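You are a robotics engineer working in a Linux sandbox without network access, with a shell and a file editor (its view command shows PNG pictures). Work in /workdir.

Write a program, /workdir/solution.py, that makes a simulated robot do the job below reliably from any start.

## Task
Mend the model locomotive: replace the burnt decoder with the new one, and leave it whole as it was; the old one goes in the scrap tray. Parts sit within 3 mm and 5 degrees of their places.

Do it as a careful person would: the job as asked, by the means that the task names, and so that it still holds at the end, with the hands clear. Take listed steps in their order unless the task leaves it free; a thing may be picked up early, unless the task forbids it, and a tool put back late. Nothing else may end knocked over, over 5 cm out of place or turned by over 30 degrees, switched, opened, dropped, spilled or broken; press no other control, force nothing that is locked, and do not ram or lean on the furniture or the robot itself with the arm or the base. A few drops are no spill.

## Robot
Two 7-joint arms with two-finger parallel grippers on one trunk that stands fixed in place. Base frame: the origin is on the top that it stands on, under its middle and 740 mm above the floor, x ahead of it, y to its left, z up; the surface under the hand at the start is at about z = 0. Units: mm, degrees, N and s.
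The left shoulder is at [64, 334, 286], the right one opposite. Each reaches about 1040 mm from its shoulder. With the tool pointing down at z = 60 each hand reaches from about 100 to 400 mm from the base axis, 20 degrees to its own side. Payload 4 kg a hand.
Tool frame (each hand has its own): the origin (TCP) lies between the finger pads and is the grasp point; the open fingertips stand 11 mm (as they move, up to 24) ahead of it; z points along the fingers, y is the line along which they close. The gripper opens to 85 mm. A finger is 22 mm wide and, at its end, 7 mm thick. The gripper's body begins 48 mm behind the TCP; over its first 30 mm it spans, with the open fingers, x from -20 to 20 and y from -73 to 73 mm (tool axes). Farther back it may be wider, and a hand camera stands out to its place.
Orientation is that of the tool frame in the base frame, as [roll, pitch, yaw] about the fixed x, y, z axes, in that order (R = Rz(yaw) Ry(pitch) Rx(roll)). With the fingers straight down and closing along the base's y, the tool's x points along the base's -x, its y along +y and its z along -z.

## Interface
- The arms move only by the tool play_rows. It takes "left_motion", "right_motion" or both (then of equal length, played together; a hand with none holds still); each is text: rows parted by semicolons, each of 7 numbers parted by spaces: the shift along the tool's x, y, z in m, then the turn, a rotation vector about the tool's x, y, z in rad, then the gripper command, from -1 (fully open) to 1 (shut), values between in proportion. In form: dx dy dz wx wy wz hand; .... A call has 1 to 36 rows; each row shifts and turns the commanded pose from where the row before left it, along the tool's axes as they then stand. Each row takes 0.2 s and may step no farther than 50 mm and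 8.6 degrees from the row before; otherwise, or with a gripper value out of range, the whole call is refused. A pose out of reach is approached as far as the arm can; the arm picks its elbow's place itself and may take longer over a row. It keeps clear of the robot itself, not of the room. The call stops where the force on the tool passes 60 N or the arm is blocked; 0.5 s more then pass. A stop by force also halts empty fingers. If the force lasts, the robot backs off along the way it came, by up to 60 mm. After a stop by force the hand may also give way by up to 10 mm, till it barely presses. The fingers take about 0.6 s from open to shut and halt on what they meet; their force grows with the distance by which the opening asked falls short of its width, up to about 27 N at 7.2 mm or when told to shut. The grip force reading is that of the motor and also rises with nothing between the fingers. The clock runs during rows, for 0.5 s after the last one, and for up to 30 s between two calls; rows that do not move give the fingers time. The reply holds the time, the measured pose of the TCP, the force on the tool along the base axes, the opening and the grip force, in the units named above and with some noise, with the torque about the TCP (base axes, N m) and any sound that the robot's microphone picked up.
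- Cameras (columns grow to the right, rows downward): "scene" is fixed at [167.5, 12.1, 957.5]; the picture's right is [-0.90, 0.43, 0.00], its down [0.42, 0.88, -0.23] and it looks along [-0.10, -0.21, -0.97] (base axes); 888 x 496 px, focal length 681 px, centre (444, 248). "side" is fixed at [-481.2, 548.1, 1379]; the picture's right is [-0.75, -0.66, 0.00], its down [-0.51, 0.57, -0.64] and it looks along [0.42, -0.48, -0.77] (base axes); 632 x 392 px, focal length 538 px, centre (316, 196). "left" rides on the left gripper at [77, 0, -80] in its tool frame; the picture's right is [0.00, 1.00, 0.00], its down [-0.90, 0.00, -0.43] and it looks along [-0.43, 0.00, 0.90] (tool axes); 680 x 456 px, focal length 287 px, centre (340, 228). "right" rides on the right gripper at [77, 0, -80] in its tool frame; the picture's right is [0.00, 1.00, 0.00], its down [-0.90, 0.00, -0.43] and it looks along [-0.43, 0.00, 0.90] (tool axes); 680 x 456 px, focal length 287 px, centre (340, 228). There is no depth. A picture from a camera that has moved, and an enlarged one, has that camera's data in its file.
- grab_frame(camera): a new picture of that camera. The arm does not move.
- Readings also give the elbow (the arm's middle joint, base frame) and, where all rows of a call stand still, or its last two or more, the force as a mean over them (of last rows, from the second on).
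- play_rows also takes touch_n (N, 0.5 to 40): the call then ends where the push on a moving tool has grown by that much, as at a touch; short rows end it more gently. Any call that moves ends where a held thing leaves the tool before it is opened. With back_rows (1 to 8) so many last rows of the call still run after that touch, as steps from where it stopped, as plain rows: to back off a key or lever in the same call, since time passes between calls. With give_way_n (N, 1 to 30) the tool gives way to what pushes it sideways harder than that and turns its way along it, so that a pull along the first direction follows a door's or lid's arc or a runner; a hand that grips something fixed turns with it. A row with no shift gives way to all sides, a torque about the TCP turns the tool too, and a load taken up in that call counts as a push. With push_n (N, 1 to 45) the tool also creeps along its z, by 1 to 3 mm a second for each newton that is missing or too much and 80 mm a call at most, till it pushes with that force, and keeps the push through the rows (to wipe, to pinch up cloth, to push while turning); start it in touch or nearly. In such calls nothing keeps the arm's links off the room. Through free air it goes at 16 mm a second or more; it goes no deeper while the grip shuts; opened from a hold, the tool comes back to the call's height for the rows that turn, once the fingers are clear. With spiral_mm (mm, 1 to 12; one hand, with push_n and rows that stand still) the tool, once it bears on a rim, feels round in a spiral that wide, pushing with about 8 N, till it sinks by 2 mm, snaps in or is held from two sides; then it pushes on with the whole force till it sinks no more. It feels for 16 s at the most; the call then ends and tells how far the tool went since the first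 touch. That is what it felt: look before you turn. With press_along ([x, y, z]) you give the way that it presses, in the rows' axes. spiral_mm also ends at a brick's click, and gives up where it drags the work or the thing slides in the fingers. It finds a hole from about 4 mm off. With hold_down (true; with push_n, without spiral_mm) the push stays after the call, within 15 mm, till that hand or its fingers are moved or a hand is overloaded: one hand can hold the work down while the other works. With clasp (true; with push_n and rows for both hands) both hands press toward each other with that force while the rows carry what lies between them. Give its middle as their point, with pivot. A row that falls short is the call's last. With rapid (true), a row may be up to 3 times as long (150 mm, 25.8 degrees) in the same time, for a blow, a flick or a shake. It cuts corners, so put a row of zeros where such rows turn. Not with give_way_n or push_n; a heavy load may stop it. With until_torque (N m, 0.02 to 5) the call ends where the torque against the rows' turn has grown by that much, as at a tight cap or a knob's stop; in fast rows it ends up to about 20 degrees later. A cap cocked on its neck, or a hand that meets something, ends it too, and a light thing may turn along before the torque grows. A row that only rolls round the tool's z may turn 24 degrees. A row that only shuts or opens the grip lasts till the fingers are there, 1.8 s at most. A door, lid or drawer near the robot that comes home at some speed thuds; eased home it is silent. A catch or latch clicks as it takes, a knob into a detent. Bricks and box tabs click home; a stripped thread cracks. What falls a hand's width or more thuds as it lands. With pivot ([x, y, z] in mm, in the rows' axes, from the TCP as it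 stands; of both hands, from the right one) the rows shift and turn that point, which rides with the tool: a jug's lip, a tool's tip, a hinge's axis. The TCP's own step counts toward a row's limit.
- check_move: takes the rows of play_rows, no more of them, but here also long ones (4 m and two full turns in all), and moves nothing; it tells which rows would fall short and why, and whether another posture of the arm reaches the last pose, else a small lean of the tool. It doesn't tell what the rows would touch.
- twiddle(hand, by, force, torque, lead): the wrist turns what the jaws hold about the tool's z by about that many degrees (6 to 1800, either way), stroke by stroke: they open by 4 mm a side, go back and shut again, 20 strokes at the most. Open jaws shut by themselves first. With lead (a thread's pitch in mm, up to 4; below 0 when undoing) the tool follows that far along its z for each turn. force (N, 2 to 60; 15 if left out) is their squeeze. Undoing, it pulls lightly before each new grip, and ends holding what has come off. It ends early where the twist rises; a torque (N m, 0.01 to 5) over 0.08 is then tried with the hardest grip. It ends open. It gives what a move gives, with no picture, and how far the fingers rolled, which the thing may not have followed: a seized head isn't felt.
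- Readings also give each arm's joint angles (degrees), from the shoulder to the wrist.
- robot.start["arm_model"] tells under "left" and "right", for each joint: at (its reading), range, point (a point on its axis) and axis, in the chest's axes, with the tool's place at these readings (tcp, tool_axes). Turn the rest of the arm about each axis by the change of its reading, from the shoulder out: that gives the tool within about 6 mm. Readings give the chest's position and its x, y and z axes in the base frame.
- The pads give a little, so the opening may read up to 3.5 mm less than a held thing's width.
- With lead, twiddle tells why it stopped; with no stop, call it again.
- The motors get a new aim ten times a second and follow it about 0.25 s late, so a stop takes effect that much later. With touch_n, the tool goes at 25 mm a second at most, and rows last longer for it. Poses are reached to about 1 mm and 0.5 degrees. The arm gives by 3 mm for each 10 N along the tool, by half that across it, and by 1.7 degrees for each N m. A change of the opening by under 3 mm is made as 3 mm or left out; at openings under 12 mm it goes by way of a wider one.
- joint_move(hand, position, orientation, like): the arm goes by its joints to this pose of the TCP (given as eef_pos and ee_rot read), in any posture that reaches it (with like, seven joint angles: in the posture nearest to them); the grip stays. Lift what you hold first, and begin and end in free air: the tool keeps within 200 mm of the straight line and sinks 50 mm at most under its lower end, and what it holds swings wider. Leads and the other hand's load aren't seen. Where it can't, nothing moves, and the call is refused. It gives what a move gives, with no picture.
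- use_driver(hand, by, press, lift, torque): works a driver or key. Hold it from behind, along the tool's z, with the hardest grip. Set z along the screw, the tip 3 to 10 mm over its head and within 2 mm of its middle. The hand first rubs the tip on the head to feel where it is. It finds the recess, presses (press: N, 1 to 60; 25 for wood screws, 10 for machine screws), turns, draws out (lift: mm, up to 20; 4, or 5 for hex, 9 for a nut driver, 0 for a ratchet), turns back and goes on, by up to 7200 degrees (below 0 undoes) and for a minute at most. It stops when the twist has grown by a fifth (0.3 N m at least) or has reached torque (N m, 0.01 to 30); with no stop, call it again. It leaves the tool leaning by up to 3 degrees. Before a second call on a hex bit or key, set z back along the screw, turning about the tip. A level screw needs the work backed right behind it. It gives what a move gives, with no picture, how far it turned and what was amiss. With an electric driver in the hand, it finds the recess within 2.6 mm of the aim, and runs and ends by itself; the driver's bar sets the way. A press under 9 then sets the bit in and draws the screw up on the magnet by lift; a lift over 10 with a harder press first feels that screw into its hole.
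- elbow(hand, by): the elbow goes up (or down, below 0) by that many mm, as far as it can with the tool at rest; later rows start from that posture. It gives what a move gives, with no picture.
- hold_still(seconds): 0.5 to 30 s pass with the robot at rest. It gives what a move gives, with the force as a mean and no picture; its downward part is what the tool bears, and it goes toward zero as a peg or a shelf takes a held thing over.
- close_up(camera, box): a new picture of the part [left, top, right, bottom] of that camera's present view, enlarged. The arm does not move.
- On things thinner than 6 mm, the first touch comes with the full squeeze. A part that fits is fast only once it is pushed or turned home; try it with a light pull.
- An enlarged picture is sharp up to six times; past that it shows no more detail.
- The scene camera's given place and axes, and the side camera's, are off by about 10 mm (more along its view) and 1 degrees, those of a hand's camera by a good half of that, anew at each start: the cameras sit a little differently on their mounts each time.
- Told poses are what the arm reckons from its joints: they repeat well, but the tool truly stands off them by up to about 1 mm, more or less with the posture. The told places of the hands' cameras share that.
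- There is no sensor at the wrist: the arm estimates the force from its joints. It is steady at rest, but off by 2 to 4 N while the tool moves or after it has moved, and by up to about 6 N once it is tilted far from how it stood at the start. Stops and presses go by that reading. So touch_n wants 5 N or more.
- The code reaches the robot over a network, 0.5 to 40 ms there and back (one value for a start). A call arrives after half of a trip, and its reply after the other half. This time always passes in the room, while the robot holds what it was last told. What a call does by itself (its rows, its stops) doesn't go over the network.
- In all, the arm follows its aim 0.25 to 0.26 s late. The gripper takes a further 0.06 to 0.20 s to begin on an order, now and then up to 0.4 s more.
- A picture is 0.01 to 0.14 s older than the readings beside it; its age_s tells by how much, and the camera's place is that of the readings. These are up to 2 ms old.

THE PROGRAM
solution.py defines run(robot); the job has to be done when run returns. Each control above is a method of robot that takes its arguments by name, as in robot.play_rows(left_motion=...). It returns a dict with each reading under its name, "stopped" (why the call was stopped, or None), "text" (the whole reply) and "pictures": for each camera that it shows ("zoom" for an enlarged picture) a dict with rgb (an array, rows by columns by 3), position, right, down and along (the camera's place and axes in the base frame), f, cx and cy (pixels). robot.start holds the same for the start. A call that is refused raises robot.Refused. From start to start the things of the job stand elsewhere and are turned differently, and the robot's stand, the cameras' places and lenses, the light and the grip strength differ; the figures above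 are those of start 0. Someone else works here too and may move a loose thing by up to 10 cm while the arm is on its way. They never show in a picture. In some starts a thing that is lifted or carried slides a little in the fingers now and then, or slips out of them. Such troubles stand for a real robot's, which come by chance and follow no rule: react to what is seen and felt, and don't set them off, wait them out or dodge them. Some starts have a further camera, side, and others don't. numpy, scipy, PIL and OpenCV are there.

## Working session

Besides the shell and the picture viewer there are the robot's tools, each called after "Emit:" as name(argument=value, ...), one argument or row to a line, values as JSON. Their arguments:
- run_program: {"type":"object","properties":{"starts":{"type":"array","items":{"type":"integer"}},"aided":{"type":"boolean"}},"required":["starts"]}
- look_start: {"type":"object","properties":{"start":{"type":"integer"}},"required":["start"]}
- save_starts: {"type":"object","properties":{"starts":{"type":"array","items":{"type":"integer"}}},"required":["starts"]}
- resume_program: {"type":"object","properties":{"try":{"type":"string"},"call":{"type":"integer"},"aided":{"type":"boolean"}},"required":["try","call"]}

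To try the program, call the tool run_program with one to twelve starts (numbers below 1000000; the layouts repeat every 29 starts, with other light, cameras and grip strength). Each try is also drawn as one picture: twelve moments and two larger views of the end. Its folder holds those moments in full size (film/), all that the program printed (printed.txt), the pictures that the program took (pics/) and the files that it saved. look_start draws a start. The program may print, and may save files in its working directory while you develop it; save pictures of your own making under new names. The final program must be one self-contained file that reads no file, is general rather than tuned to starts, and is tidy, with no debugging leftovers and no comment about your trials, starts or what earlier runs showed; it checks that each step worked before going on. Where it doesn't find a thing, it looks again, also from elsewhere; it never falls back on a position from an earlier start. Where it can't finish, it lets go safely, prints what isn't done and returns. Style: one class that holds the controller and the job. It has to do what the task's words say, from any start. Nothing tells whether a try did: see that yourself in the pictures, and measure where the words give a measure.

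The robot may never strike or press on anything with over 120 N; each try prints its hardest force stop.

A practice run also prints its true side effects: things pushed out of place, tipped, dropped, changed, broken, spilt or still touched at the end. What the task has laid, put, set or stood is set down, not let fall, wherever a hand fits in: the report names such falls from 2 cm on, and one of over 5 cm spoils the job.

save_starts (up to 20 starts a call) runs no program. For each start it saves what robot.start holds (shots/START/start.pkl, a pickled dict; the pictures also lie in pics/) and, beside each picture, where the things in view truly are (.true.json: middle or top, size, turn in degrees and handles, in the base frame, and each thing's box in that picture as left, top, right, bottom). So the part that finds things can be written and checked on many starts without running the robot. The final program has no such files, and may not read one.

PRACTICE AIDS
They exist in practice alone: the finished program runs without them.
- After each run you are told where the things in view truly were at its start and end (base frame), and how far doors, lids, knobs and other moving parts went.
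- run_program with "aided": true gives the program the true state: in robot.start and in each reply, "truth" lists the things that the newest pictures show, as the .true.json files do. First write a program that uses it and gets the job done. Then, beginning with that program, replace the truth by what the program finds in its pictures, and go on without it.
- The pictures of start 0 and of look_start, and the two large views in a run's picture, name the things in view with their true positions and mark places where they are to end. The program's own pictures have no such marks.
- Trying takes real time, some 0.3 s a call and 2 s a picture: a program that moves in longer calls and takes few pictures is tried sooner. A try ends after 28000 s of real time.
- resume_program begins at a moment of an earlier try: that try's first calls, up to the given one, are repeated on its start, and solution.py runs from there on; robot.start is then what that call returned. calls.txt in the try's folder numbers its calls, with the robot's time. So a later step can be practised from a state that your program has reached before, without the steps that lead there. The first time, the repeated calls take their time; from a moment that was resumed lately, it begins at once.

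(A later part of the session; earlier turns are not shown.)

```bash
cd /workdir; ls; wc -l sol.py; sed -n 1,420p sol.py
```

```text
base.py
bundle.py
c1.py
c2.py
cal.pkl
col.py
dat.py
dm.py
ed1.py
ed2.py
ed3.py
ed4.py
ed5.py
ed6.py
lg.sh
mk.sh
mos.py
off.py
ov.py
pics
rep.py
res.sh
runs
s1.py
s10.py
s11.py
s2.py
s3.py
s4.py
s5.py
s6.py
s7.py
s8.py
s9.py
shots
sol.py
sol_a.py
sol_b.py
sol_c.py
sol_d.py
sol_e.py
sol_f.py
sol_g.py
solution.py
start0
summ.py
t1.py
t10.py
t11.py
t12.py
t13.py
t14.py
t15.py
t16.py
t2.py
t20.py
t21.py
t22.py
t23.py
t24.py
t25.py
t26.py
t27.py
t28.py
t3.py
t4.py
t40.py
t41.py
t42.py
t43.py
t5.py
t50.py
t51.py
t51.txt
t52.py
t52.txt
t53.py
t6.py
t7.py
t8.py
t9.py
tail.py
v
vis.py
vt.py
x1.py
x2.py
x3.py
xp.sh
1372 sol.py
"""Mends the model locomotive: shell off, burnt decoder into the scrap tray, new decoder in, shell on again.

The left arm does the work and finds everything with its hand camera, by fitting box models of the things to the
pictures. Poses are 4 x 4 matrices in the base frame; units are mm, degrees and N.
"""
import re
from functools import cache
from itertools import islice, product
from types import SimpleNamespace as Bag

import cv2
import numpy as np
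from numpy.linalg import inv, norm
from scipy.spatial.transform import Rotation

UP = np.array([0., 0., 1.])


# Geometry

def unit(v):
    return v / (norm(v, axis=-1, keepdims=True) + 1e-12)


def wrap(angle):
    return (angle + 180) % 360 - 180


def turn(axes, degrees):
    return Rotation.from_euler(axes, degrees, degrees=True).as_matrix()


def pose(position=(0, 0, 0), rotation=np.eye(3)):
    T = np.eye(4)
    T[:3, :3], T[:3, 3] = rotation, position
    return T


def facing(heading, lean=0):
    """The tool pointing down, its camera side toward heading, and leaning to that side."""
    return turn('ZYX', [heading, lean, 180])


def apply(T, points):
    return np.asarray(points, float) @ T[:3, :3].T + T[:3, 3]


def raised(T, height):
    return pose(height * UP) @ T


def level(T, height):
    return pose([*T[:2, 3], height], turn('z', np.degrees(np.arctan2(T[1, 0], T[0, 0]))))


def nudged(T, step, axes=np.eye(3)):
    """T shifted (mm) and turned (degrees) about its own origin, along the given axes."""
    rotation = Rotation.from_rotvec(axes @ step[3:], degrees=True).as_matrix()
    return pose(T[:3, 3] + axes @ step[:3], rotation @ T[:3, :3])


def apart(a, b):
    """Distance and angle between two poses."""
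    return norm(a[:3, 3] - b[:3, 3]), np.degrees(Rotation.from_matrix(a[:3, :3].T @ b[:3, :3]).magnitude())


def slant(direction):
    """Angle between a unit vector and straight up."""
    return np.degrees(np.arccos(np.clip(direction[2], -1, 1)))


def boxes(*ranges):
    return np.array([np.transpose(r) for r in ranges], float)


def column(x, y, radius, top):
    """Ranges of three boxes that stand in for an upright cylinder."""
    halves = radius * np.array([(1, .4), (.72, .72), (.4, 1)])
    return [[(x - a, x + a), (y - b, y + b), (0, top)] for a, b in halves]


def corners(some_boxes):
    return np.array([point for box in some_boxes for point in product(*box.T)])


def centroid(some_boxes):
    return np.average(some_boxes.mean(1), axis=0, weights=np.ptp(some_boxes, axis=1).prod(1))


def box_distance(some_boxes, points):
    """Distance from each point to the nearest box; below 0 inside."""
    out = abs(points[:, None] - some_boxes.mean(1)) - (some_boxes[:, 1] - some_boxes[:, 0]) / 2
    return (norm(out.clip(0), axis=2) + out.max(2).clip(max=0)).min(1)


def ray_hits(some_boxes, T, eye, rays):
    """How far each ray goes to each of the boxes, whose frame has the pose T; infinite where it misses."""
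    ends = (some_boxes - (eye - T[:3, 3]) @ T[:3, :3]) / ((rays @ T[:3, :3])[:, None, None] + 1e-12)
    near, far = ends.min(2).max(2), ends.max(2).min(2)
    return np.where((near <= far) & (near > 0), near, np.inf)


def project(view, T, points):
    """Pixels and depths of points whose frame has the pose T in the camera's."""
    local = apply(T, points)
    depth = np.maximum(local[..., 2], 1)
    return view.centre + view.f * local[..., :2] / depth[..., None], depth


def sample(image, pixels):
    return cv2.remap(image, pixels.astype(np.float32), None, cv2.INTER_LINEAR, borderMode=cv2.BORDER_REPLICATE)


# The things and the hand

def model(parts, mark, rests=((0, 0),), creased=()):
    """A thing made of boxes (colour, x range, y range, z range, edge radius; a flat disc has None for it).

    mark is the part by whose colour it is spotted, and creased are the colours on which the edges between two faces
    show. rests are the ways in which it can lie (roll, pitch). The model lists points along all edges, each with the
    normals of the two faces that meet there.
    """
    solid = boxes(*[part[1:4] for part in parts])
    spacing = max(1, np.ptp(solid[0], axis=0).max() / 30)
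    rows = []
    for index, (box, (*_, radius)) in enumerate(zip(solid, parts)):
        middle, size = box.mean(0), box[1] - box[0]
        if radius is None:
            spokes = [turn('z', angle)[:, 0] for angle in range(0, 360, 10)]
            rows += [[*middle + size * (spoke + UP) / 2, *UP, *spoke, 0, index] for spoke in spokes]
            continue
        for axis, a, b in product(range(3), (-1, 1), (-1, 1)):
            along, first, second = np.roll(np.eye(3), -axis, 0) * [[1], [a], [b]]
            length = max(0, size[axis] - 2 * radius - 1)
            count = int(length / spacing) + 1
            for place in length * ((np.arange(count) + .5) / count - .5):
                rows.append([*middle + size * (first + second) / 2 + place * along, *first, *second, radius, index])
    rows = np.array(rows)
    return Bag(colours=[part[0] for part in parts], mark=mark, creased=creased, rests=[turn('xy', r) for r in rests],
               boxes=solid, corners=corners(solid), size=np.ptp(corners(solid)),
               discs=[index for index, part in enumerate(parts) if part[4] is None],
               points=rows[:, :3], first=rows[:, 3:6], second=rows[:, 6:9], radius=rows[:, 9:10],
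               part=rows[:, 10].astype(int))


# Shell and chassis share one frame: the middle of the deck, x toward the nose. A decoder's x points to its orange end.
DECK = 51
SOCKET = pose([20.1, 0, 13.35])
HOMES = {'shell': pose([-.5, 0, 0]), 'new decoder': SOCKET, 'burnt decoder': SOCKET}
DECODER_PARTS = [('blue', (-14.9, 8), (-8.9, 8.9), (-2.8, 9.9), 0), ('orange', (8, 14.95), (-9, 9), (-2.9, 10.5), 1),
                 ('gold', (-11, 1), (-1.5, 1.5), (-10, -2.8), .5), ('gold', (6.2, 11.6), (-1.5, 1.5), (-10, -2.8), .5)]
DECODER_WAYS = dict(mark=1, rests=[(0, 0), (42, 0), (-42, 0), (90, 0), (-90, 0), (180, 0), (0, 90), (0, -90)],
                    creased=('blue', 'orange'))
MODELS = {
    'shell': model([('orange', (-19.5, 65.15), (-19, 19), (0, 37.5), 1.5),
                    ('orange', (-65.3, -19.5), (-27, 27), (0, 54.6), 1),
                    ('grey', (-65.65, -19.2), (-27.9, 27.9), (54.6, 57), .5),
                    ('grey', (35.2, 41.3), (-3.05, 3.05), (37.5, 50.7), 2),
                    ('grey', (65.15, 65.45), (-12.2, 12.2), (7, 32.8), 0)],
                   mark=0, rests=[(0, 0), (90, 0), (-90, 0), (0, -90), (180, 6)]),
    'chassis': model([('green', (-8, 52), (-14, 14), (1.7, 1.9), 0),
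                      ('orange', (41, 49), (-4, 4), (1.9, 2.4), None)], mark=0),
    'tray': model([('grey', (-41.3, 41.3), (-36.3, 36.3), (0, 21), 1)], mark=0),
    'new decoder': model(DECODER_PARTS, **DECODER_WAYS),
    'burnt decoder': model(DECODER_PARTS + [('sooty', (-11.8, 5), (-8.4, 8.4), (9.9, 10), None)], **DECODER_WAYS),
}
SOLIDS = {name: thing.boxes for name, thing in MODELS.items()} | {
    'chassis': boxes([(-116, 116), (-38, 38), (-51, -40)], [(-108, 108), (-28, 28), (-40, -36)],
                     [(-116, 116), (-19, 19), (-40, -32)], [(-97, 97), (-18, 18), (-32, -7)],
                     [(-76, 76), (-28, 28), (-32, 0)], [(-8, 52), (-14, 14), (0, 2)], [(5, 34), (-4.5, 4.5), (0, 10)],
                     [(-50, -20), (-11, 11), (0, 22)], [(-20, -9), (-8, 8), (0, 20)],
                     [(57, 63), (-16, 16), (0, 8)], [(-63, -57), (-24, 24), (0, 8)]),
    'tray': boxes([(-42, 42), (-37, 37), (0, 4)], [(-43, -38), (-38, 38), (0, 22)], [(38, 43), (-38, 38), (0, 22)],
                  [(-43, 43), (-38, -33), (0, 22)], [(-43, 43), (33, 38), (0, 22)]),
    'pad': boxes([(-30, 30), (-22, 22), (0, 12)]),
    'leaflet': boxes([(0, 100), (-212, 212), (0, 297)]),
    'robot': boxes(*column(0, 0, 47, 105), *column(-35, 0, 30, 900),
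                   *column(60, -330, 46, 600), *column(60, 330, 46, 340)),
}
LEAFLET_SLOPE = pose(rotation=turn('y', 26.8))

# Where the fingers may take a thing: (spot, how far the tips reach past it, heading, width, cost).
DECODER_HOLDS = [((0, 0, 3.5), 5, 0, 18, 0), ((0, 0, 3.5), 5, 90, 30, 2)]
HOLDS = {'new decoder': DECODER_HOLDS, 'burnt decoder': DECODER_HOLDS,
         'shell': [((3, 0, 19), 15, 0, 38, 0), ((50, 0, 22), 10, 0, 38, 12),
                   ((-42, 0, 42), 10, 0, 55, 10), ((-42.4, 0, 51.5), 7, 90, 46, 12)]}

# How a thing is pressed home: from what height, with what force, and above what height a touch counts as one on a
# rim, for each go.
PRESSING = {'new decoder': (10, 17, (4, 4, 4)), 'shell': (12, 30, (10, 6, 6))}

# What flat things look like from above: patches of (colour, height, x range, y range, weight), and yaws to try.
TEMPLATES = {
    'tray': ([('grey', 14, (-42, 42), (-37, 37), 2.9), ('grey', 14, (-52, 52), (-47, 47), -2.9)], range(0, 180, 3)),
    'pad': ([('pink', 10, (-30, 30), (-22, 22), 2.1), ('pink', 10, (-40, 40), (-32, 32), -2.1)], range(0, 180, 2)),
    'leaflet': ([('paper', 2, (1, 7), (-210, 210), .6), ('table', 0, (-7, -1), (-210, 210), .6),
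                 ('paper', 2, (1, 7), (214, 240), -.1), ('paper', 2, (1, 7), (-240, -214), -.1)], range(-45, 46)),
}

# Colours by their red-blue (a) and green (b) shares, once the picture is balanced on the table.
TABLE_COLOUR = np.array([.29, .337, .374])
COLOURS = {
    'orange': lambda a, b: (a > .19) & (b < .1 * a) & (b > -.55 * a),
    'gold': lambda a, b: (a > .15) & (b > .33 * a) & (b < 2 * a),
    'blue': lambda a, b: (a < -.06) & (b < .02) & (a + 2 * b < -.15) & (b > a),
    'green': lambda a, b: (b > .06) & (b > 2 * abs(a + .02)),
    'pink': lambda a, b: (a > .04) & (b < -.08) & (b < -1.1 * a),
    'grey': lambda a, b: (abs(a + .03) < .032) & (abs(b) < .04),
    'sooty': lambda a, b: (abs(a - .06) < .12) & (abs(b) < .06),
    'paper': lambda a, b: (abs(a - .035) < .04) & (abs(b) < .06),
    'table': lambda a, b: (abs(a + .095) < .033) & (abs(b - .015) < .035),
}
DULL = ('grey', 'sooty')

# The table in front of the robot in cells, and the places from which the left hand overlooks it.
CELL = 2
GRID = np.stack(np.meshgrid(np.arange(-40, 540, CELL), np.arange(-540, 180, CELL)), -1).astype(float)
OVERLOOKS = [pose(place, facing(heading, lean)) for place, heading, lean in [
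    ((200, -150, 400), 180, 0), ((170, -150, 380), 270, 0), ((170, -100, 380), 360, 0), ((130, -130, 330), 200, -10),
    ((200, -270, 300), 250, 0), ((220, 0, 330), 330, -10), ((200, -240, 300), 360, 0)]]
HUB = (180, -140)
RELEASE = 7
MOST_LEAN = 52
# A thing can be pressed home if it tilts this little in the hand; one that has fallen over gets there by steps.
LEVEL_ENOUGH = 21
TILT_STEPS = (LEVEL_ENOUGH, 45, 55, 135, 145)
# The poses in which the hands rest, each with a roomy posture of its arm.
RESTS = {'left': dict(position=[170, -150, 380], orientation=[180, 0, -90], like=[83, 25, 11, 61, -5, 94, 17]),
         'right': dict(position=[330, -450, 460], orientation=[180, 0, 180], like=[45, -7, 61, 82, 6, 102, -164])}


def finger_length(width):
    """How far the fingertips stand ahead of the TCP at this opening."""
    return .92 * np.sqrt(57.15 ** 2 - (width / 2 - 4.9) ** 2) - 28.6


def finger_boxes(width):
    """What the fingers may hide from the hand camera."""
    half, tip = width / 2, finger_length(width)
    one = boxes([(-11.5, 11.5), (half - .3, half + 7.5), (tip - 38, tip + .5)],
                [(-14, 14), (half + 6, half + 16), (tip - 55, tip - 11)], [(-20, 20), (half, 73), (-80, tip - 37)])
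    return np.concatenate([one, np.sort(one * [1, -1, 1], axis=1)])


@cache
def hand_spheres(width):
    """The hand, its camera and the wrist as spheres (x, y, z, radius) in the tool frame."""
    half, tip = width / 2, finger_length(width)
    links = [(half + y, tip - z, r) for y, z, r in ((7, 17, 7), (10, 30, 8), (10, 46, 13), (26, 52, 10))]
    links += [(55 + width / 14, -63 - width / 4, 14), (45 + width / 5, -50, 14), (20, -62, 14)]
    finger = [(x, half + y, tip - z, 0) for x, y, z in product(np.linspace(-11, 11, 7), (0, 7.5), (0, 5, 12, 20, 30))]
    finger += [(x, *link) for x in (-7, 7) for link in links]
    body = [(0, 0, z, 50) for z in range(-98, -340, -30)] + [(77, 0, -85, 30), (50, 0, -100, 30), (45, 0, -185, 50)]
    return np.concatenate([finger, np.multiply(finger, [1, -1, 1, 1]), body])


def own_gap(T):
    """How far a hand at that pose is from the robot's trunk and the columns of its arms."""
    spheres = hand_spheres(40)
    return np.min(box_distance(SOLIDS['robot'], apply(T, spheres[:, :3])) - spheres[:, 3])


@cache
def fitting_grasps(name):
    """All ways in which the hand fits round the thing. A grasp's grip is the pose of the thing in the tool frame."""
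    grasps = []
    for (spot, depth, heading, width, cost), flip, lean in product(HOLDS[name], (0, 180), range(-180, 180, 10)):
        rotation, spheres = facing(heading + flip, lean), hand_spheres(width + 4)
        tool = pose(spot - rotation[:, 2] * (finger_length(width) - depth), rotation)
        if np.min(box_distance(SOLIDS[name], apply(tool, spheres[:, :3])) - spheres[:, 3]) > .8:
            grasps.append(Bag(grip=inv(tool), spot=spot, width=width, cost=cost, central=cost < 5))
    return grasps


def tilt_in_hand(grasp):
    return slant(-grasp.grip[:3, 2])


def resting(thing, rotation, spot, floor):
    """The pose of a thing that lies so turned on a floor of that height."""
    return pose([*spot[:2], floor - (thing.corners @ rotation[2]).min()], rotation)


class Mender:
    """The controller and the job. A step that goes wrong raises RuntimeError and is begun again from a fresh look."""

    def __init__(self, robot):
        self.robot = robot
        self.reading = robot.start
        self.aim = {hand: self.tool(hand) for hand in ('left', 'right')}
        self.opening = {'left': 85, 'right': 85}
        self.shoulder = np.array(robot.start['arm_model']['left']['point'][0][:2])
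        self.camera_in_tool = inv(self.tool()) @ self.told_camera(robot.start['pictures']['left'])
        self.mount_error = np.zeros(6)
        self.balance = None
        self.overviews = []
        self.places = {'robot': np.eye(4)}
        self.clutter = {}
        self.bare = np.zeros(GRID.shape[:2], np.uint8)
        self.held = None
        self.last_taken = None
        self.latched = {'shell': True, 'burnt decoder': True, 'new decoder': False}
        self.mishaps = []

    # Moving

    def ask(self, control, **arguments):
        """Calls the robot, and notes from the sounds in its reply whether a part has snapped in or popped out."""
        reply = getattr(self.robot, control)(**arguments)
        for sound in re.findall('snap|pop', ' '.join(re.findall('heard.*', reply['text']))):
            self.latched[self.last_taken] = sound == 'snap'
        return reply

    def tool(self, hand='left'):
        return pose(self.reading[hand + '_eef_pos'], turn('xyz', self.reading[hand + '_ee_rot']))

    def width(self):
        return self.reading['left_gripper_width']

    def twist(self, T):
        """The heading, counted from the middle of the left wrist's range, and the heading of that middle."""
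        middle = np.degrees(np.arctan2(*(T[:2, 3] - self.shoulder)[::-1])) - 5
        return wrap(np.degrees(np.arctan2(T[1, 1], T[0, 1])) + 90 - middle), middle

    def glide(self, start, goal, step, angle):
        """Poses on the straight way to the goal, turning the way round that the wrist allows."""
        first, last = sum(self.twist(start)), sum(self.twist(goal))
        begin = turn('z', -first) @ start[:3, :3]
        tilt = Rotation.from_matrix(begin.T @ turn('z', -last) @ goal[:3, :3]).as_rotvec(degrees=True)
        count = int(max(apart(start, goal)[0] / step, (abs(last - first) + norm(tilt)) / angle)) + 1
        return [pose(start[:3, 3] + share * (goal - start)[:3, 3], turn('z', first + share * (last - first)) @ begin
                     @ Rotation.from_rotvec(share * tilt, degrees=True).as_matrix())
                for share in np.arange(1, count + 1) / count]

    def poses(self, way, step, angle, still):
        """A pose for each row along the way, with so many rows at rest at its end."""
        legs = [(a, b) for a, b in zip(way, way[1:]) if max(apart(a, b)) > .01]
        return [T for a, b in legs for T in self.glide(a, b, step, angle)] + [way[-1]] * still

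    def rows(self, poses, hand='left', openings=None):
        steps = [inv(a) @ b for a, b in zip([self.aim[hand]] + poses, poses)]
        rows = [(*step[:3, 3] / 1000, *Rotation.from_matrix(step[:3, :3]).as_rotvec(), 1 - opening / 42.5)
                for step, opening in zip(steps, openings or [self.opening[hand]] * len(steps))]
        return '; '.join(' '.join('%.7f' % value for value in row) for row in rows)

    def play(self, poses, hand='left', openings=None, **options):
        """Takes the hand through the poses. Tells whether a touch that was asked for ended that early."""
        for first in range(0, len(poses), 36):
            batch = poses[first:first + 36]
            self.reading = self.ask('play_rows', **{hand + '_motion': self.rows(batch, hand, openings)}, **options)
            self.aim[hand] = batch[-1]
            text, stopped = self.reading['text'], self.reading['stopped']
            distance, angle = apart(self.tool(hand), batch[-1])
            held_up = 'out of reach' in text or (not options and (distance > 6 or angle > 2.5))
            if stopped or held_up or 'spiral_mm' in options:
                self.aim[hand] = self.tool(hand)
                if 'as much as was asked' in text or 'spiral_mm' in options:
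                    return True
                if 'left the tool' not in text:
                    self.mishaps.append(poses[-1])
                raise RuntimeError(stopped or 'the arm fell short of its aim')
        return False

    def move(self, *stops, step=40, angle=8, still=0, hand='left', **options):
        return self.play(self.poses([self.aim[hand], *stops], step, angle, still), hand, **options)

    def settle(self, goal):
        """Brings the tool to a goal close by, in free air, correcting for the friction in the joints."""
        self.move(goal, step=5, angle=2, still=1)
        for _ in range(3):
            miss = (goal - self.tool())[:3, 3]
            if norm(miss * [1, 1, .5]) < .7:
                break
            self.move(pose(.6 * miss) @ self.aim['left'], still=1)

    def back_off(self, goal, step):
        """Draws the tool out of a contact, and takes up the aim anew, which pressing may have shifted."""
        self.move(goal, step=step, angle=2, still=2, touch_n=40)
        self.aim['left'] = self.tool()

    def rise(self, hand):
        """Takes an empty hand straight up, over the tallest things."""
        self.move(raised(self.aim[hand], max(0, 320 - self.aim[hand][2, 3])), hand=hand)

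    def rest(self, hand):
        """Takes the arm by its joints to its usual posture."""
        self.rise(hand)
        self.reading = self.ask('joint_move', hand=hand, **RESTS[hand])
        self.aim[hand] = self.tool(hand)

    def set_jaws(self, opening):
        if opening != self.opening['left']:
            self.opening['left'] = opening
            self.play([self.aim['left']])

    # Keeping clear

    def distance(self, points, skip=()):
        """How far each point is from the table, the known things and the clutter."""
        gaps = [box_distance(SOLIDS[name], apply(inv(place), points))
                for name, place in self.places.items() if name not in skip]
        cells = (points[None, :, :2] - GRID[0, 0]) / CELL
        gaps += [np.maximum(sample(gap, cells)[0], points[:, 2] - height) for height, gap in self.clutter.items()]
        return np.min([points[:, 2]] + gaps, axis=0)

    def clearance(self, T, width, skip=()):
        spheres = hand_spheres(width)
        return np.min(self.distance(apply(T, spheres[:, :3]), skip) - spheres[:, 3])

    def in_sight(self, name, place, point, tool):
        """Whether nothing else stands between the camera of a hand at that pose and a point of the thing."""
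        ray = np.linspace(point, (tool @ self.camera_in_tool)[:3, 3], 30)[2:]
        return self.distance(ray[box_distance(SOLIDS[name], apply(inv(place), ray)) > 0], {name}).min() > 3

    def is_clear(self, T, load, margin, sag=0):
        """Whether the hand and its load keep that far from all but the robot, even if the load sags by that share."""
        if not load:
            return self.clearance(T, self.width(), {'robot'}) > margin
        points = apply(T @ load.grip, MODELS[load.name].points[::7])
        points -= sag * min(np.ptp(points[:, 2]), 60) * UP
```

```bash
cd /workdir; sed -n 420,800p sol.py
```

```text
        points -= sag * min(np.ptp(points[:, 2]), 60) * UP
        hand = self.clearance(T, load.width, {load.name, 'robot'})
        return min(hand, self.distance(points, {load.name}).min()) > margin

    def route(self, start, goal, load, detours=(False, True)):
        """Up, across and down to the goal, no higher than it takes to keep clear even if the load sags.

        Where the hand would swing against the robot itself, it goes by way of the hub and makes its turn there.
        """
        for height, detour in product(range(90, 420, 15), detours):
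            first, last = (raised(T, max(0, height - T[2, 3])) for T in (start, goal))
            least = min(0, own_gap(first), own_gap(last)) - 1
            way = [first] + [pose([*HUB, T[2, 3]], T[:3, :3]) for T in (first, last) if detour] + [last]
            poses = [last, first] + self.poses(way, 15, 10, 0)
            if all(self.is_clear(T, load, 12, .5) and own_gap(T) > least for T in poses):
                return way + [goal]
        raise RuntimeError('there is no clear way')

    def way(self, *stops, grasp=None):
        """The corners of a way to these poses in turn that the arm can follow, or None.

        An empty hand takes the grasp, if one is given, at the first stop; a load is put down at the next stop.
        """
        if any(abs(self.twist(stop)[0]) > 168 for stop in stops):
            return None
        for detours in ((False, True), (True,)):
            way = [self.aim['left']]
            try:
                for stop, load in zip(stops, [self.held, None] if self.held else [None, grasp, None]):
                    way += self.route(way[-1], stop, load, detours)
                verdict = self.ask('check_move', left_motion=self.rows(self.poses(way, 300, 70, 1)))['text']
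            except (RuntimeError, self.robot.Refused):
                break
            if 'every row is in reach' in verdict:
                return way
            if 'would meet' not in verdict:
                break
        return None

    def travel(self, goal):
        way = self.way(goal) or self.route(self.aim['left'], goal, self.held)
        self.move(*way, step=25 if self.held else 40, angle=6 if self.held else 8, still=2)
        if apart(self.tool(), goal)[0] > 3:
            self.aim['left'] = self.tool()
            self.move(goal, still=1)

    # Pictures

    @staticmethod
    def told_camera(picture):
        return pose(picture['position'], np.transpose([picture[axis] for axis in ('right', 'down', 'along')]))

    def camera(self, view, error=None):
        return view.told @ nudged(np.eye(4), self.mount_error if error is None else error)

    def view(self, picture):
        screens = {'fingers': (self.tool(), finger_boxes(self.width()))}
        if self.held:
            screens[self.held.name] = (self.tool() @ self.held.grip, MODELS[self.held.name].boxes + [[-1], [1]])
        return Bag(rgb=cv2.GaussianBlur(picture['rgb'].astype(np.float32), (0, 0), 1), f=picture['f'],
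                   centre=np.array([picture['cx'], picture['cy']]) - .5, size=np.array(picture['rgb'].shape[1::-1]),
                   told=self.told_camera(picture), screens=screens, masks={})

    def look(self, points=None, margin=6):
        """A picture from the left hand, enlarged round the points if some are given."""
        if points is not None:
            whole = self.view(self.robot.start['pictures']['left'])
            whole.told = self.tool() @ self.camera_in_tool
            pixels, depth = project(whole, inv(self.camera(whole)), points)
            zoom = np.min(whole.size / (np.ptp(pixels, axis=0) + 2 * margin * whole.f / depth.mean()))
            if zoom > 1.05:
                half = whole.size / min(zoom, 5) / 2
                middle = np.clip((pixels.min(0) + pixels.max(0)) / 2, half, whole.size - half)
                box = [int(round(value)) for value in (*middle - half, *middle + half)]
                return self.view(self.ask('close_up', camera='left', box=box)['pictures']['zoom'])
        return self.view(self.ask('grab_frame', camera='left')['pictures']['left'])

    def balance_colours(self, view):
        """Takes the commonest colour on the table near the robot for the table's, and so learns the colour cast."""
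        ground = np.insert(GRID[70:300:2, 40:150:2], 2, 0, axis=2)
        colours = sample(view.rgb, project(view, inv(self.camera(view)), ground)[0]).reshape(-1, 3) + 1
        colours /= colours.sum(1, keepdims=True)
        commonest = max(colours[::20], key=lambda colour: np.sum(norm(colours - colour, axis=1) < .012))
        self.balance = np.float32(TABLE_COLOUR / colours[norm(colours - commonest, axis=1) < .015].mean(0))

    def mask(self, view, colour):
        if colour not in view.masks:
            red, green, blue = np.moveaxis(view.rgb * self.balance, -1, 0)
            total = red + green + blue + 10
            view.masks[colour] = np.float32(COLOURS[colour]((red - blue) / total, (2 * green - red - blue) / total))
        return view.masks[colour]

    def render(self, thing, T, view, pixels):
        """Which part of the thing each pixel shows: -1 for none, -2 behind the hand or outside the picture."""
        camera = self.camera(view)
        eye, rays = camera[:3, 3], np.c_[(pixels - view.centre) / view.f, np.ones(len(pixels))] @ camera[:3, :3].T
        reach = ray_hits(thing.boxes, T, eye, rays)
        for index in thing.discs:
            low, high = thing.boxes[index, :, :2]
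            hits = apply(inv(T), eye + rays * reach[:, [index]].clip(max=1e4))[:, :2]
            reach[norm((2 * hits - low - high) / (high - low), axis=1) > 1, index] = np.inf
        part = np.where(np.isfinite(reach.min(1)), reach.argmin(1), -1)
        for name, (place, solid) in view.screens.items():
            if MODELS.get(name) is not thing:
                part[ray_hits(solid, place, eye, rays).min(1) < reach.min(1)] = -2
        part[np.any((pixels < 3) | (pixels > view.size - 4), axis=1)] = -2
        return part

    def likeness(self, thing, T, views, count=22):
        """Overlap (0 to 1) of the thing's colours at that pose with those in the two views that show it best."""
        scores = []
        for view in views:
            outline = project(view, inv(self.camera(view)) @ T, thing.corners)[0].clip(0, view.size)
            spread = (np.arange(count ** 2)[:, None] * [.7548777, .5698403] % 1 - .5) * 1.4 + .5
            pixels = outline.min(0) + np.ptp(outline, axis=0) * spread
            part = self.render(thing, T, view, pixels)
            shown = np.array(thing.colours + ['', ''])[part]
            both = either = 0
            for colour in set(thing.colours):
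                counts = shown == colour if colour in DULL else (part > -2) & ~np.isin(shown, DULL)
                seen = (sample(self.mask(view, colour), pixels[None])[0] > .5) & counts
                weight = 2 if colour in ('orange', 'gold') else 1
                both += weight * np.sum(seen & (shown == colour))
                either += weight * np.sum(seen | (shown == colour))
            scores.append(both / (either + count / 2))
        return np.mean(sorted(scores)[-2:])

    def climb(self, thing, T, views, steps, axes=np.eye(3)):
        """Improves the likeness by ever smaller steps (mm and degrees) along the axes."""
        best = self.likeness(thing, T, views, 36)
        for scale in (1, .5, .25):
            for _ in range(8):
                before = best
                for step in [sign * scale * row for row in np.diag(steps) if row.any() for sign in (1, -1)]:
                    trial = nudged(T, step, axes)
                    score = self.likeness(thing, trial, views, 36)
                    if score > best + .002:
                        best, T = score, trial
                if best == before:
                    break
        return T

    def match_edges(self, thing, T, view, reach):
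        """Pairs the thing's outline, colour borders and creases with edges in the picture within reach (mm)."""
        local = inv(self.camera(view)) @ T
        sight = inv(local)[:3, 3] - thing.points
        front = [np.sum(normal * sight, 1) > 0 for normal in (thing.first, thing.second)]
        tangent, corner = np.cross(thing.first, thing.second), thing.first + thing.second
        outward = unit(np.cross(tangent, sight))
        outward *= np.sign(np.sum(outward * corner, 1))[:, None]
        inner, outer = (self.render(thing, T, view, project(view, local, thing.points + side * outward)[0])
                        for side in (-.7, .7))
        names = np.array(thing.colours + ['', ''])
        own = (inner == thing.part) | ((outer == thing.part) & front[0] & front[1])
        crease = front[0] & front[1] & (inner == outer) & np.isin(names[inner], thing.creased)
        visible = own & (front[0] | front[1]) & (np.minimum(inner, outer) > -2)
        keep = np.flatnonzero(visible & (crease | (names[inner] != names[outer])))
        if len(keep) < 5:
            return None
        points = (thing.points + (front[0] ^ front[1])[:, None] * thing.radius * (outward - corner))[keep]
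        pixels, depth = project(view, local, points)
        along = unit(project(view, local, points + tangent[keep])[0] - pixels)
        across = along[:, ::-1] * [1, -1]
        across *= np.sign(np.sum(across * (project(view, local, points + outward[keep])[0] - pixels), 1))[:, None]
        scale = np.median(depth) / view.f
        span = int(max(2, reach / scale)) + 5
        steps = np.arange(-span, span + 1)

        def profile(image):
            lines = pixels[:, None] + steps[:, None] * across[:, None]
            return sum(sample(image, lines + s * along[:, None]) for s in (-2, 0, 2)) / 3

        inside = sum((1. * (names[inner] == colour) - (names[outer] == colour))[keep, None]
                     * profile(self.mask(view, colour)) for colour in set(thing.colours))
        border = cv2.filter2D(inside, -1, np.array([[1, 1, 1, 0, 0, 0, -1, -1, -1]]) / 3).clip(0, 1)
        for colour in thing.creased:
            solid = cv2.dilate(profile(self.mask(view, colour)), np.ones((1, 7)))
            border = np.where((crease & (names[inner] == colour))[keep, None], solid, border)
        slope = norm(np.gradient(profile(view.rgb), axis=1), axis=2)
        rows = np.arange(len(keep))
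        best = np.argmax(np.sqrt(slope) * border * (1 - .3 * abs(steps) / span) * (abs(steps) <= span - 4), axis=1)
        found = (border[rows, best] > .4) & (slope[rows, best] > 1.5)
        best = best.clip(3, 2 * span - 3)
        for _ in range(2):
            best += np.argmax([slope[rows, best + d] for d in (-1, 0, 1)], axis=0) - 1
        before, peak, after = (slope[rows, best + d] for d in (-1, 0, 1))
        shift = steps[best] + np.clip((before - after) / (2 * np.minimum(before + after - 2 * peak, -1e-6)), -.5, .5)
        return Bag(view=view, points=points[found], across=across[found], scale=scale, sought=len(keep),
                   pixels=(pixels + shift[:, None] * across)[found]) if found.any() else None

    def fit(self, thing, prior, slack, views, axes=np.eye(3), reaches=(3, 1.5, .8, .5), calibrate=False):
        """Refines a pose on the edges in the views; gives it with the share of the edges that then lie on the model.

        slack is how far the prior may be off, along and about the axes. With calibrate the error in the camera's
        mounting is found along with it.
        """
        free = 12 if calibrate else 6
        slack, x = np.r_[slack, 5, 5, 8, .6, .6, .6][:free], np.r_[np.zeros(6), self.mount_error]
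        for reach in reaches:
            matches = [m for m in (self.match_edges(thing, nudged(prior, x[:6], axes), v, reach) for v in views) if m]
            if not matches:
                return prior, 0
            noise = np.concatenate([np.full(len(m.points), np.hypot(.1, .7 * m.scale)) for m in matches])
            weight = np.concatenate([np.full(len(m.points), 50 / max(m.sought, 50)) for m in matches]) / noise ** 2

            def misses(x):
                T = nudged(prior, x[:6], axes)
                gaps = [project(m.view, inv(self.camera(m.view, x[6:])) @ T, m.points)[0] - m.pixels for m in matches]
                return np.concatenate([m.scale * np.sum(m.across * gap, 1) for m, gap in zip(matches, gaps)])

            for tolerance in (.6, .4, .25, .15):
                miss = misses(x)
                slopes = np.array([(misses(x + d) - miss) / .01 for d in .01 * np.eye(12)[:free]])
                trust = weight / (1 + (miss / (noise + tolerance * reach)) ** 2) ** 2
                x[:free] -= np.linalg.solve(slopes * trust @ slopes.T + np.diag(slack ** -2),
                                            slopes * trust @ miss + x[:free] / slack ** 2)
            self.mount_error = x[6:].copy()
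        return nudged(prior, x[:6], axes), np.sum(abs(misses(x)) < 3 * noise) / sum(m.sought for m in matches)

    def calibrate(self, prior, views):
        """Finds the error in the camera's mounting from close views of the shell on the chassis; gives its pose.

        A first guess comes from how the shell seems to shift as the hand turns.
        """
        shell = MODELS['shell']
        causes = np.vstack([np.c_[np.eye(3)[:, :2], -view.told[:3, :3]] for view in views])
        for place in (prior, prior @ pose([35, 0, 0], turn('z', 180))):
            self.mount_error = np.zeros(6)
            shifts = [self.climb(shell, place, [view], [10, 10, 10, 0, 0, 4])[:3, 3] - place[:3, 3] for view in views]
            guess = np.linalg.solve(causes.T @ causes + np.diag([0, 0, .05, .05, .05]), causes.T @ np.ravel(shifts))
            place, self.mount_error[:3] = pose([*guess[:2], 0]) @ place, guess[2:]
            for reaches in ((12, 8, 5, 3), (3, 1.5, .8, .5)):
                place, share = self.fit(shell, level(place, DECK), [10, 10, .3, .2, .2, 3], self.overviews + views,
                                        reaches=reaches, calibrate=True)
            if share > .65:
                return place
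        self.mount_error = np.zeros(6)
        raise RuntimeError('the shell does not show clearly enough to calibrate the camera')

    # Finding things

    def ground_map(self, views, colour, height):
        """For each view and table cell whether that colour shows there at that height; NaN where it can't be seen."""
        layers = []
        for view in views:
            pixels = project(view, inv(self.camera(view)), np.insert(GRID, 2, height, axis=2))[0]
            visible = np.pad(np.ones(view.size[::-1] - 2, np.float32), 1)
            for place, box in [(place, box) for place, solid in view.screens.values() for box in solid]:
                outline = project(view, inv(self.camera(view)) @ place, corners([box]))[0]
                cv2.fillConvexPoly(visible, cv2.convexHull(np.int32(outline.clip(-5000, 5000))), 0)
            layers.append(np.where(sample(visible, pixels) > .5, sample(self.mask(view, colour), pixels), np.nan))
        return np.array(layers)

    def find_flat(self, name, views):
        """Finds a thing that always stands on the table by its template; tells whether it did."""
        patches, yaws = TEMPLATES[name]
        maps = {}
        for colour, height, *_ in patches:
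            layers = self.ground_map(views, colour, height)
            maps[colour] = np.float32((np.nansum(layers, 0) + .004) / (np.isfinite(layers).sum(0) + .01))
        size = int(max(norm(np.abs([xs, ys]).max(1)) for _, _, xs, ys, _ in patches) / CELL) + 2
        offsets = CELL * (np.stack(np.mgrid[-size:size + 1, -size:size + 1][::-1], -1))
        best, place = 0, None
        for yaw in yaws:
            local, score = offsets @ turn('z', yaw)[:2, :2], 0
            for colour, _, xs, ys, weight in patches:
                depth = np.minimum(local - [xs[0], ys[0]], [xs[1], ys[1]] - local).min(2)
                kernel = np.float32(np.clip(depth / CELL + .5, 0, 1))
                score += weight * cv2.filter2D(maps[colour], -1, kernel / kernel.sum(), borderType=cv2.BORDER_CONSTANT)
            cell = np.unravel_index(np.argmax(score), score.shape)
            if score[cell] > best:
                best, place = score[cell], pose([*GRID[cell], 0], turn('z', yaw))
        found = best > .55
        if found and name == 'tray':
            fits = [self.fit_tray(place @ pose(rotation=turn('z', yaw)), views) for yaw in (0, 90)]
            place, share = max(fits, key=lambda fit: fit[1])
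            found = share > .4
        if found:
            self.places[name] = place @ LEAFLET_SLOPE if name == 'leaflet' else place
        return found

    def fit_tray(self, prior, views):
        place, share = self.fit(MODELS['tray'], prior, [4, 4, .3, .2, .2, 3], views, reaches=(5, 3, 1.5))
        return level(place, 0), share

    def spots(self, name, view):
        """Rays toward the patches in a picture that have the colour and size of the thing's mark."""
        thing, camera = MODELS[name], self.camera(view)
        size = np.prod(np.ptp(thing.boxes[thing.mark], axis=0).clip(5)) ** (1 / 3) * view.f / camera[2, 3]
        mask = self.mask(view, thing.colours[thing.mark])
        blob = cv2.GaussianBlur(mask, (0, 0), size / 2) - cv2.GaussianBlur(mask, (0, 0), size * 1.2)
        peaks = np.argwhere((blob > .08) & (blob >= cv2.dilate(blob, np.ones((2 * int(size) + 1,) * 2))))
        rays = unit(np.c_[(peaks[:, ::-1] - view.centre) / view.f, np.ones(len(peaks))] @ camera[:3, :3].T)
        wanted = rays[:, 2] < -.4
        lookalikes = {'leaflet'} if name in ('shell', 'chassis') else {'leaflet', *HOMES} - {name}
        for other in lookalikes & set(self.places):
            wanted &= np.isinf(ray_hits(SOLIDS[other] + [[-2], [2]], self.places[other], camera[:3, 3], rays).min(1))
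        return rays[wanted]

    def refine(self, thing, T, views):
        stride = thing.size / 12
        T = self.climb(thing, T, views, [stride, stride, stride, 0, 0, 8])
        for _ in range(2):
            T, share = self.fit(thing, T, [4, 4, 4, 3, 3, 6], views, reaches=(stride, stride / 2, .8))
        likeness = self.likeness(thing, T, views, 40)
        sunk = max(0, -3 - apply(T, thing.corners)[:, 2].min())
        return Bag(place=T, likeness=likeness, score=likeness + share / 3 - sunk / 20)

    def search(self, name, views):
        """The pose in which the thing best explains the views, with its likeness.

        Where the fit leaves a doubt, the other ways of lying on the same spot are tried as well.
        """
        thing, guesses = MODELS[name], []
        mark, middle = centroid(thing.boxes[np.equal(thing.colours, thing.colours[thing.mark])]), centroid(thing.boxes)
        on_rails = name == 'chassis' or (name == 'shell' and self.latched[name])
        rests, floors = (thing.rests[:1], [DECK]) if on_rails else (thing.rests, [0, 12, DECK])
        for view in views:
            eye = self.camera(view)[:3, 3]
            for ray, rest, floor in product(self.spots(name, view), rests, floors):
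                trials = []
                for yaw in range(0, 360, 24):
                    T = resting(thing, turn('z', yaw) @ rest, (0, 0), floor)
                    T[:3, 3] += eye + ray * (apply(T, mark) - eye)[2] / ray[2] - apply(T, mark)
                    trials.append(T)
                T = max(trials, key=lambda T: self.likeness(thing, T, [view], 14))
                on_table = np.all((T[:2, 3] > GRID[0, 0]) & (T[:2, 3] < GRID[-1, -1]))
                if on_table and (name != 'chassis' or apart(T, self.places[name])[0] < 130):
                    guesses.append(T)
        guesses = sorted(guesses, key=lambda T: -self.likeness(thing, T, views))[:6]
        if name in self.places:
            guesses.append(self.places[name])
        if not guesses:
            return None, 0
        best = max((self.refine(thing, T, views) for T in guesses), key=lambda fit: fit.score)
        if best.likeness > .3 and best.score < 1.1:
            heading = level(best.place, 0)[:3, :3]
            others = [pose(apply(best.place, middle), heading @ turn('z', flip) @ rest) @ pose(-middle)
                      for rest, flip in product(rests, (0, 180))]
            best = max([best] + [self.refine(thing, T, views) for T in others], key=lambda fit: fit.score)
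        return best.place, best.likeness

    def get_ready_to_look(self):
        """Opens the empty fingers out of the camera's way, and undoes a flip of the wrist."""
        if not self.held:
            self.set_jaws(54)
            if self.reading['left_joint angles'][5] < 0:
                self.attempt(lambda: self.rest('left'))

    def overlook(self, index):
        self.get_ready_to_look()
        self.travel(OVERLOOKS[index])
        self.overviews = self.overviews[-2:] + [self.look()]

    def spot(self, name, views):
        """Looks for a thing in pictures from afar; tells whether it shows."""
        if name in TEMPLATES:
            return self.find_flat(name, views)
        place, likeness = self.search(name, views)
        if likeness > .3:
            self.places[name] = place
        return likeness > .3

    def hunt(self, name):
        """Looks over the table from one place after another till the thing shows."""
        for index in range(len(OVERLOOKS)):
            self.overlook(index)
            if index >= 2 and self.spot(name, self.overviews):
                return
        raise RuntimeError('the %s is nowhere to be seen' % name)

    def views_of(self, name, heights=(90, 140, 210), margin=20):
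        """Pictures of where the thing should be, from two sides."""
        self.get_ready_to_look()
        place, views, used = self.places[name], [], []
        points = apply(place, MODELS[name].corners)
        middle = np.r_[points.mean(0)[:2], points[:, 2].max()]
        now = sum(self.twist(self.aim['left']))
        inward = unit(OVERLOOKS[0][:3, 3] - middle) * [1, 1, 0]
        for height, shift, swing in product(heights, (0, 80, 200), (0, 45, -45, 90, -90, 135, -135, 180)):
            T = pose(middle + height * UP + shift * inward, facing(now + swing))
```

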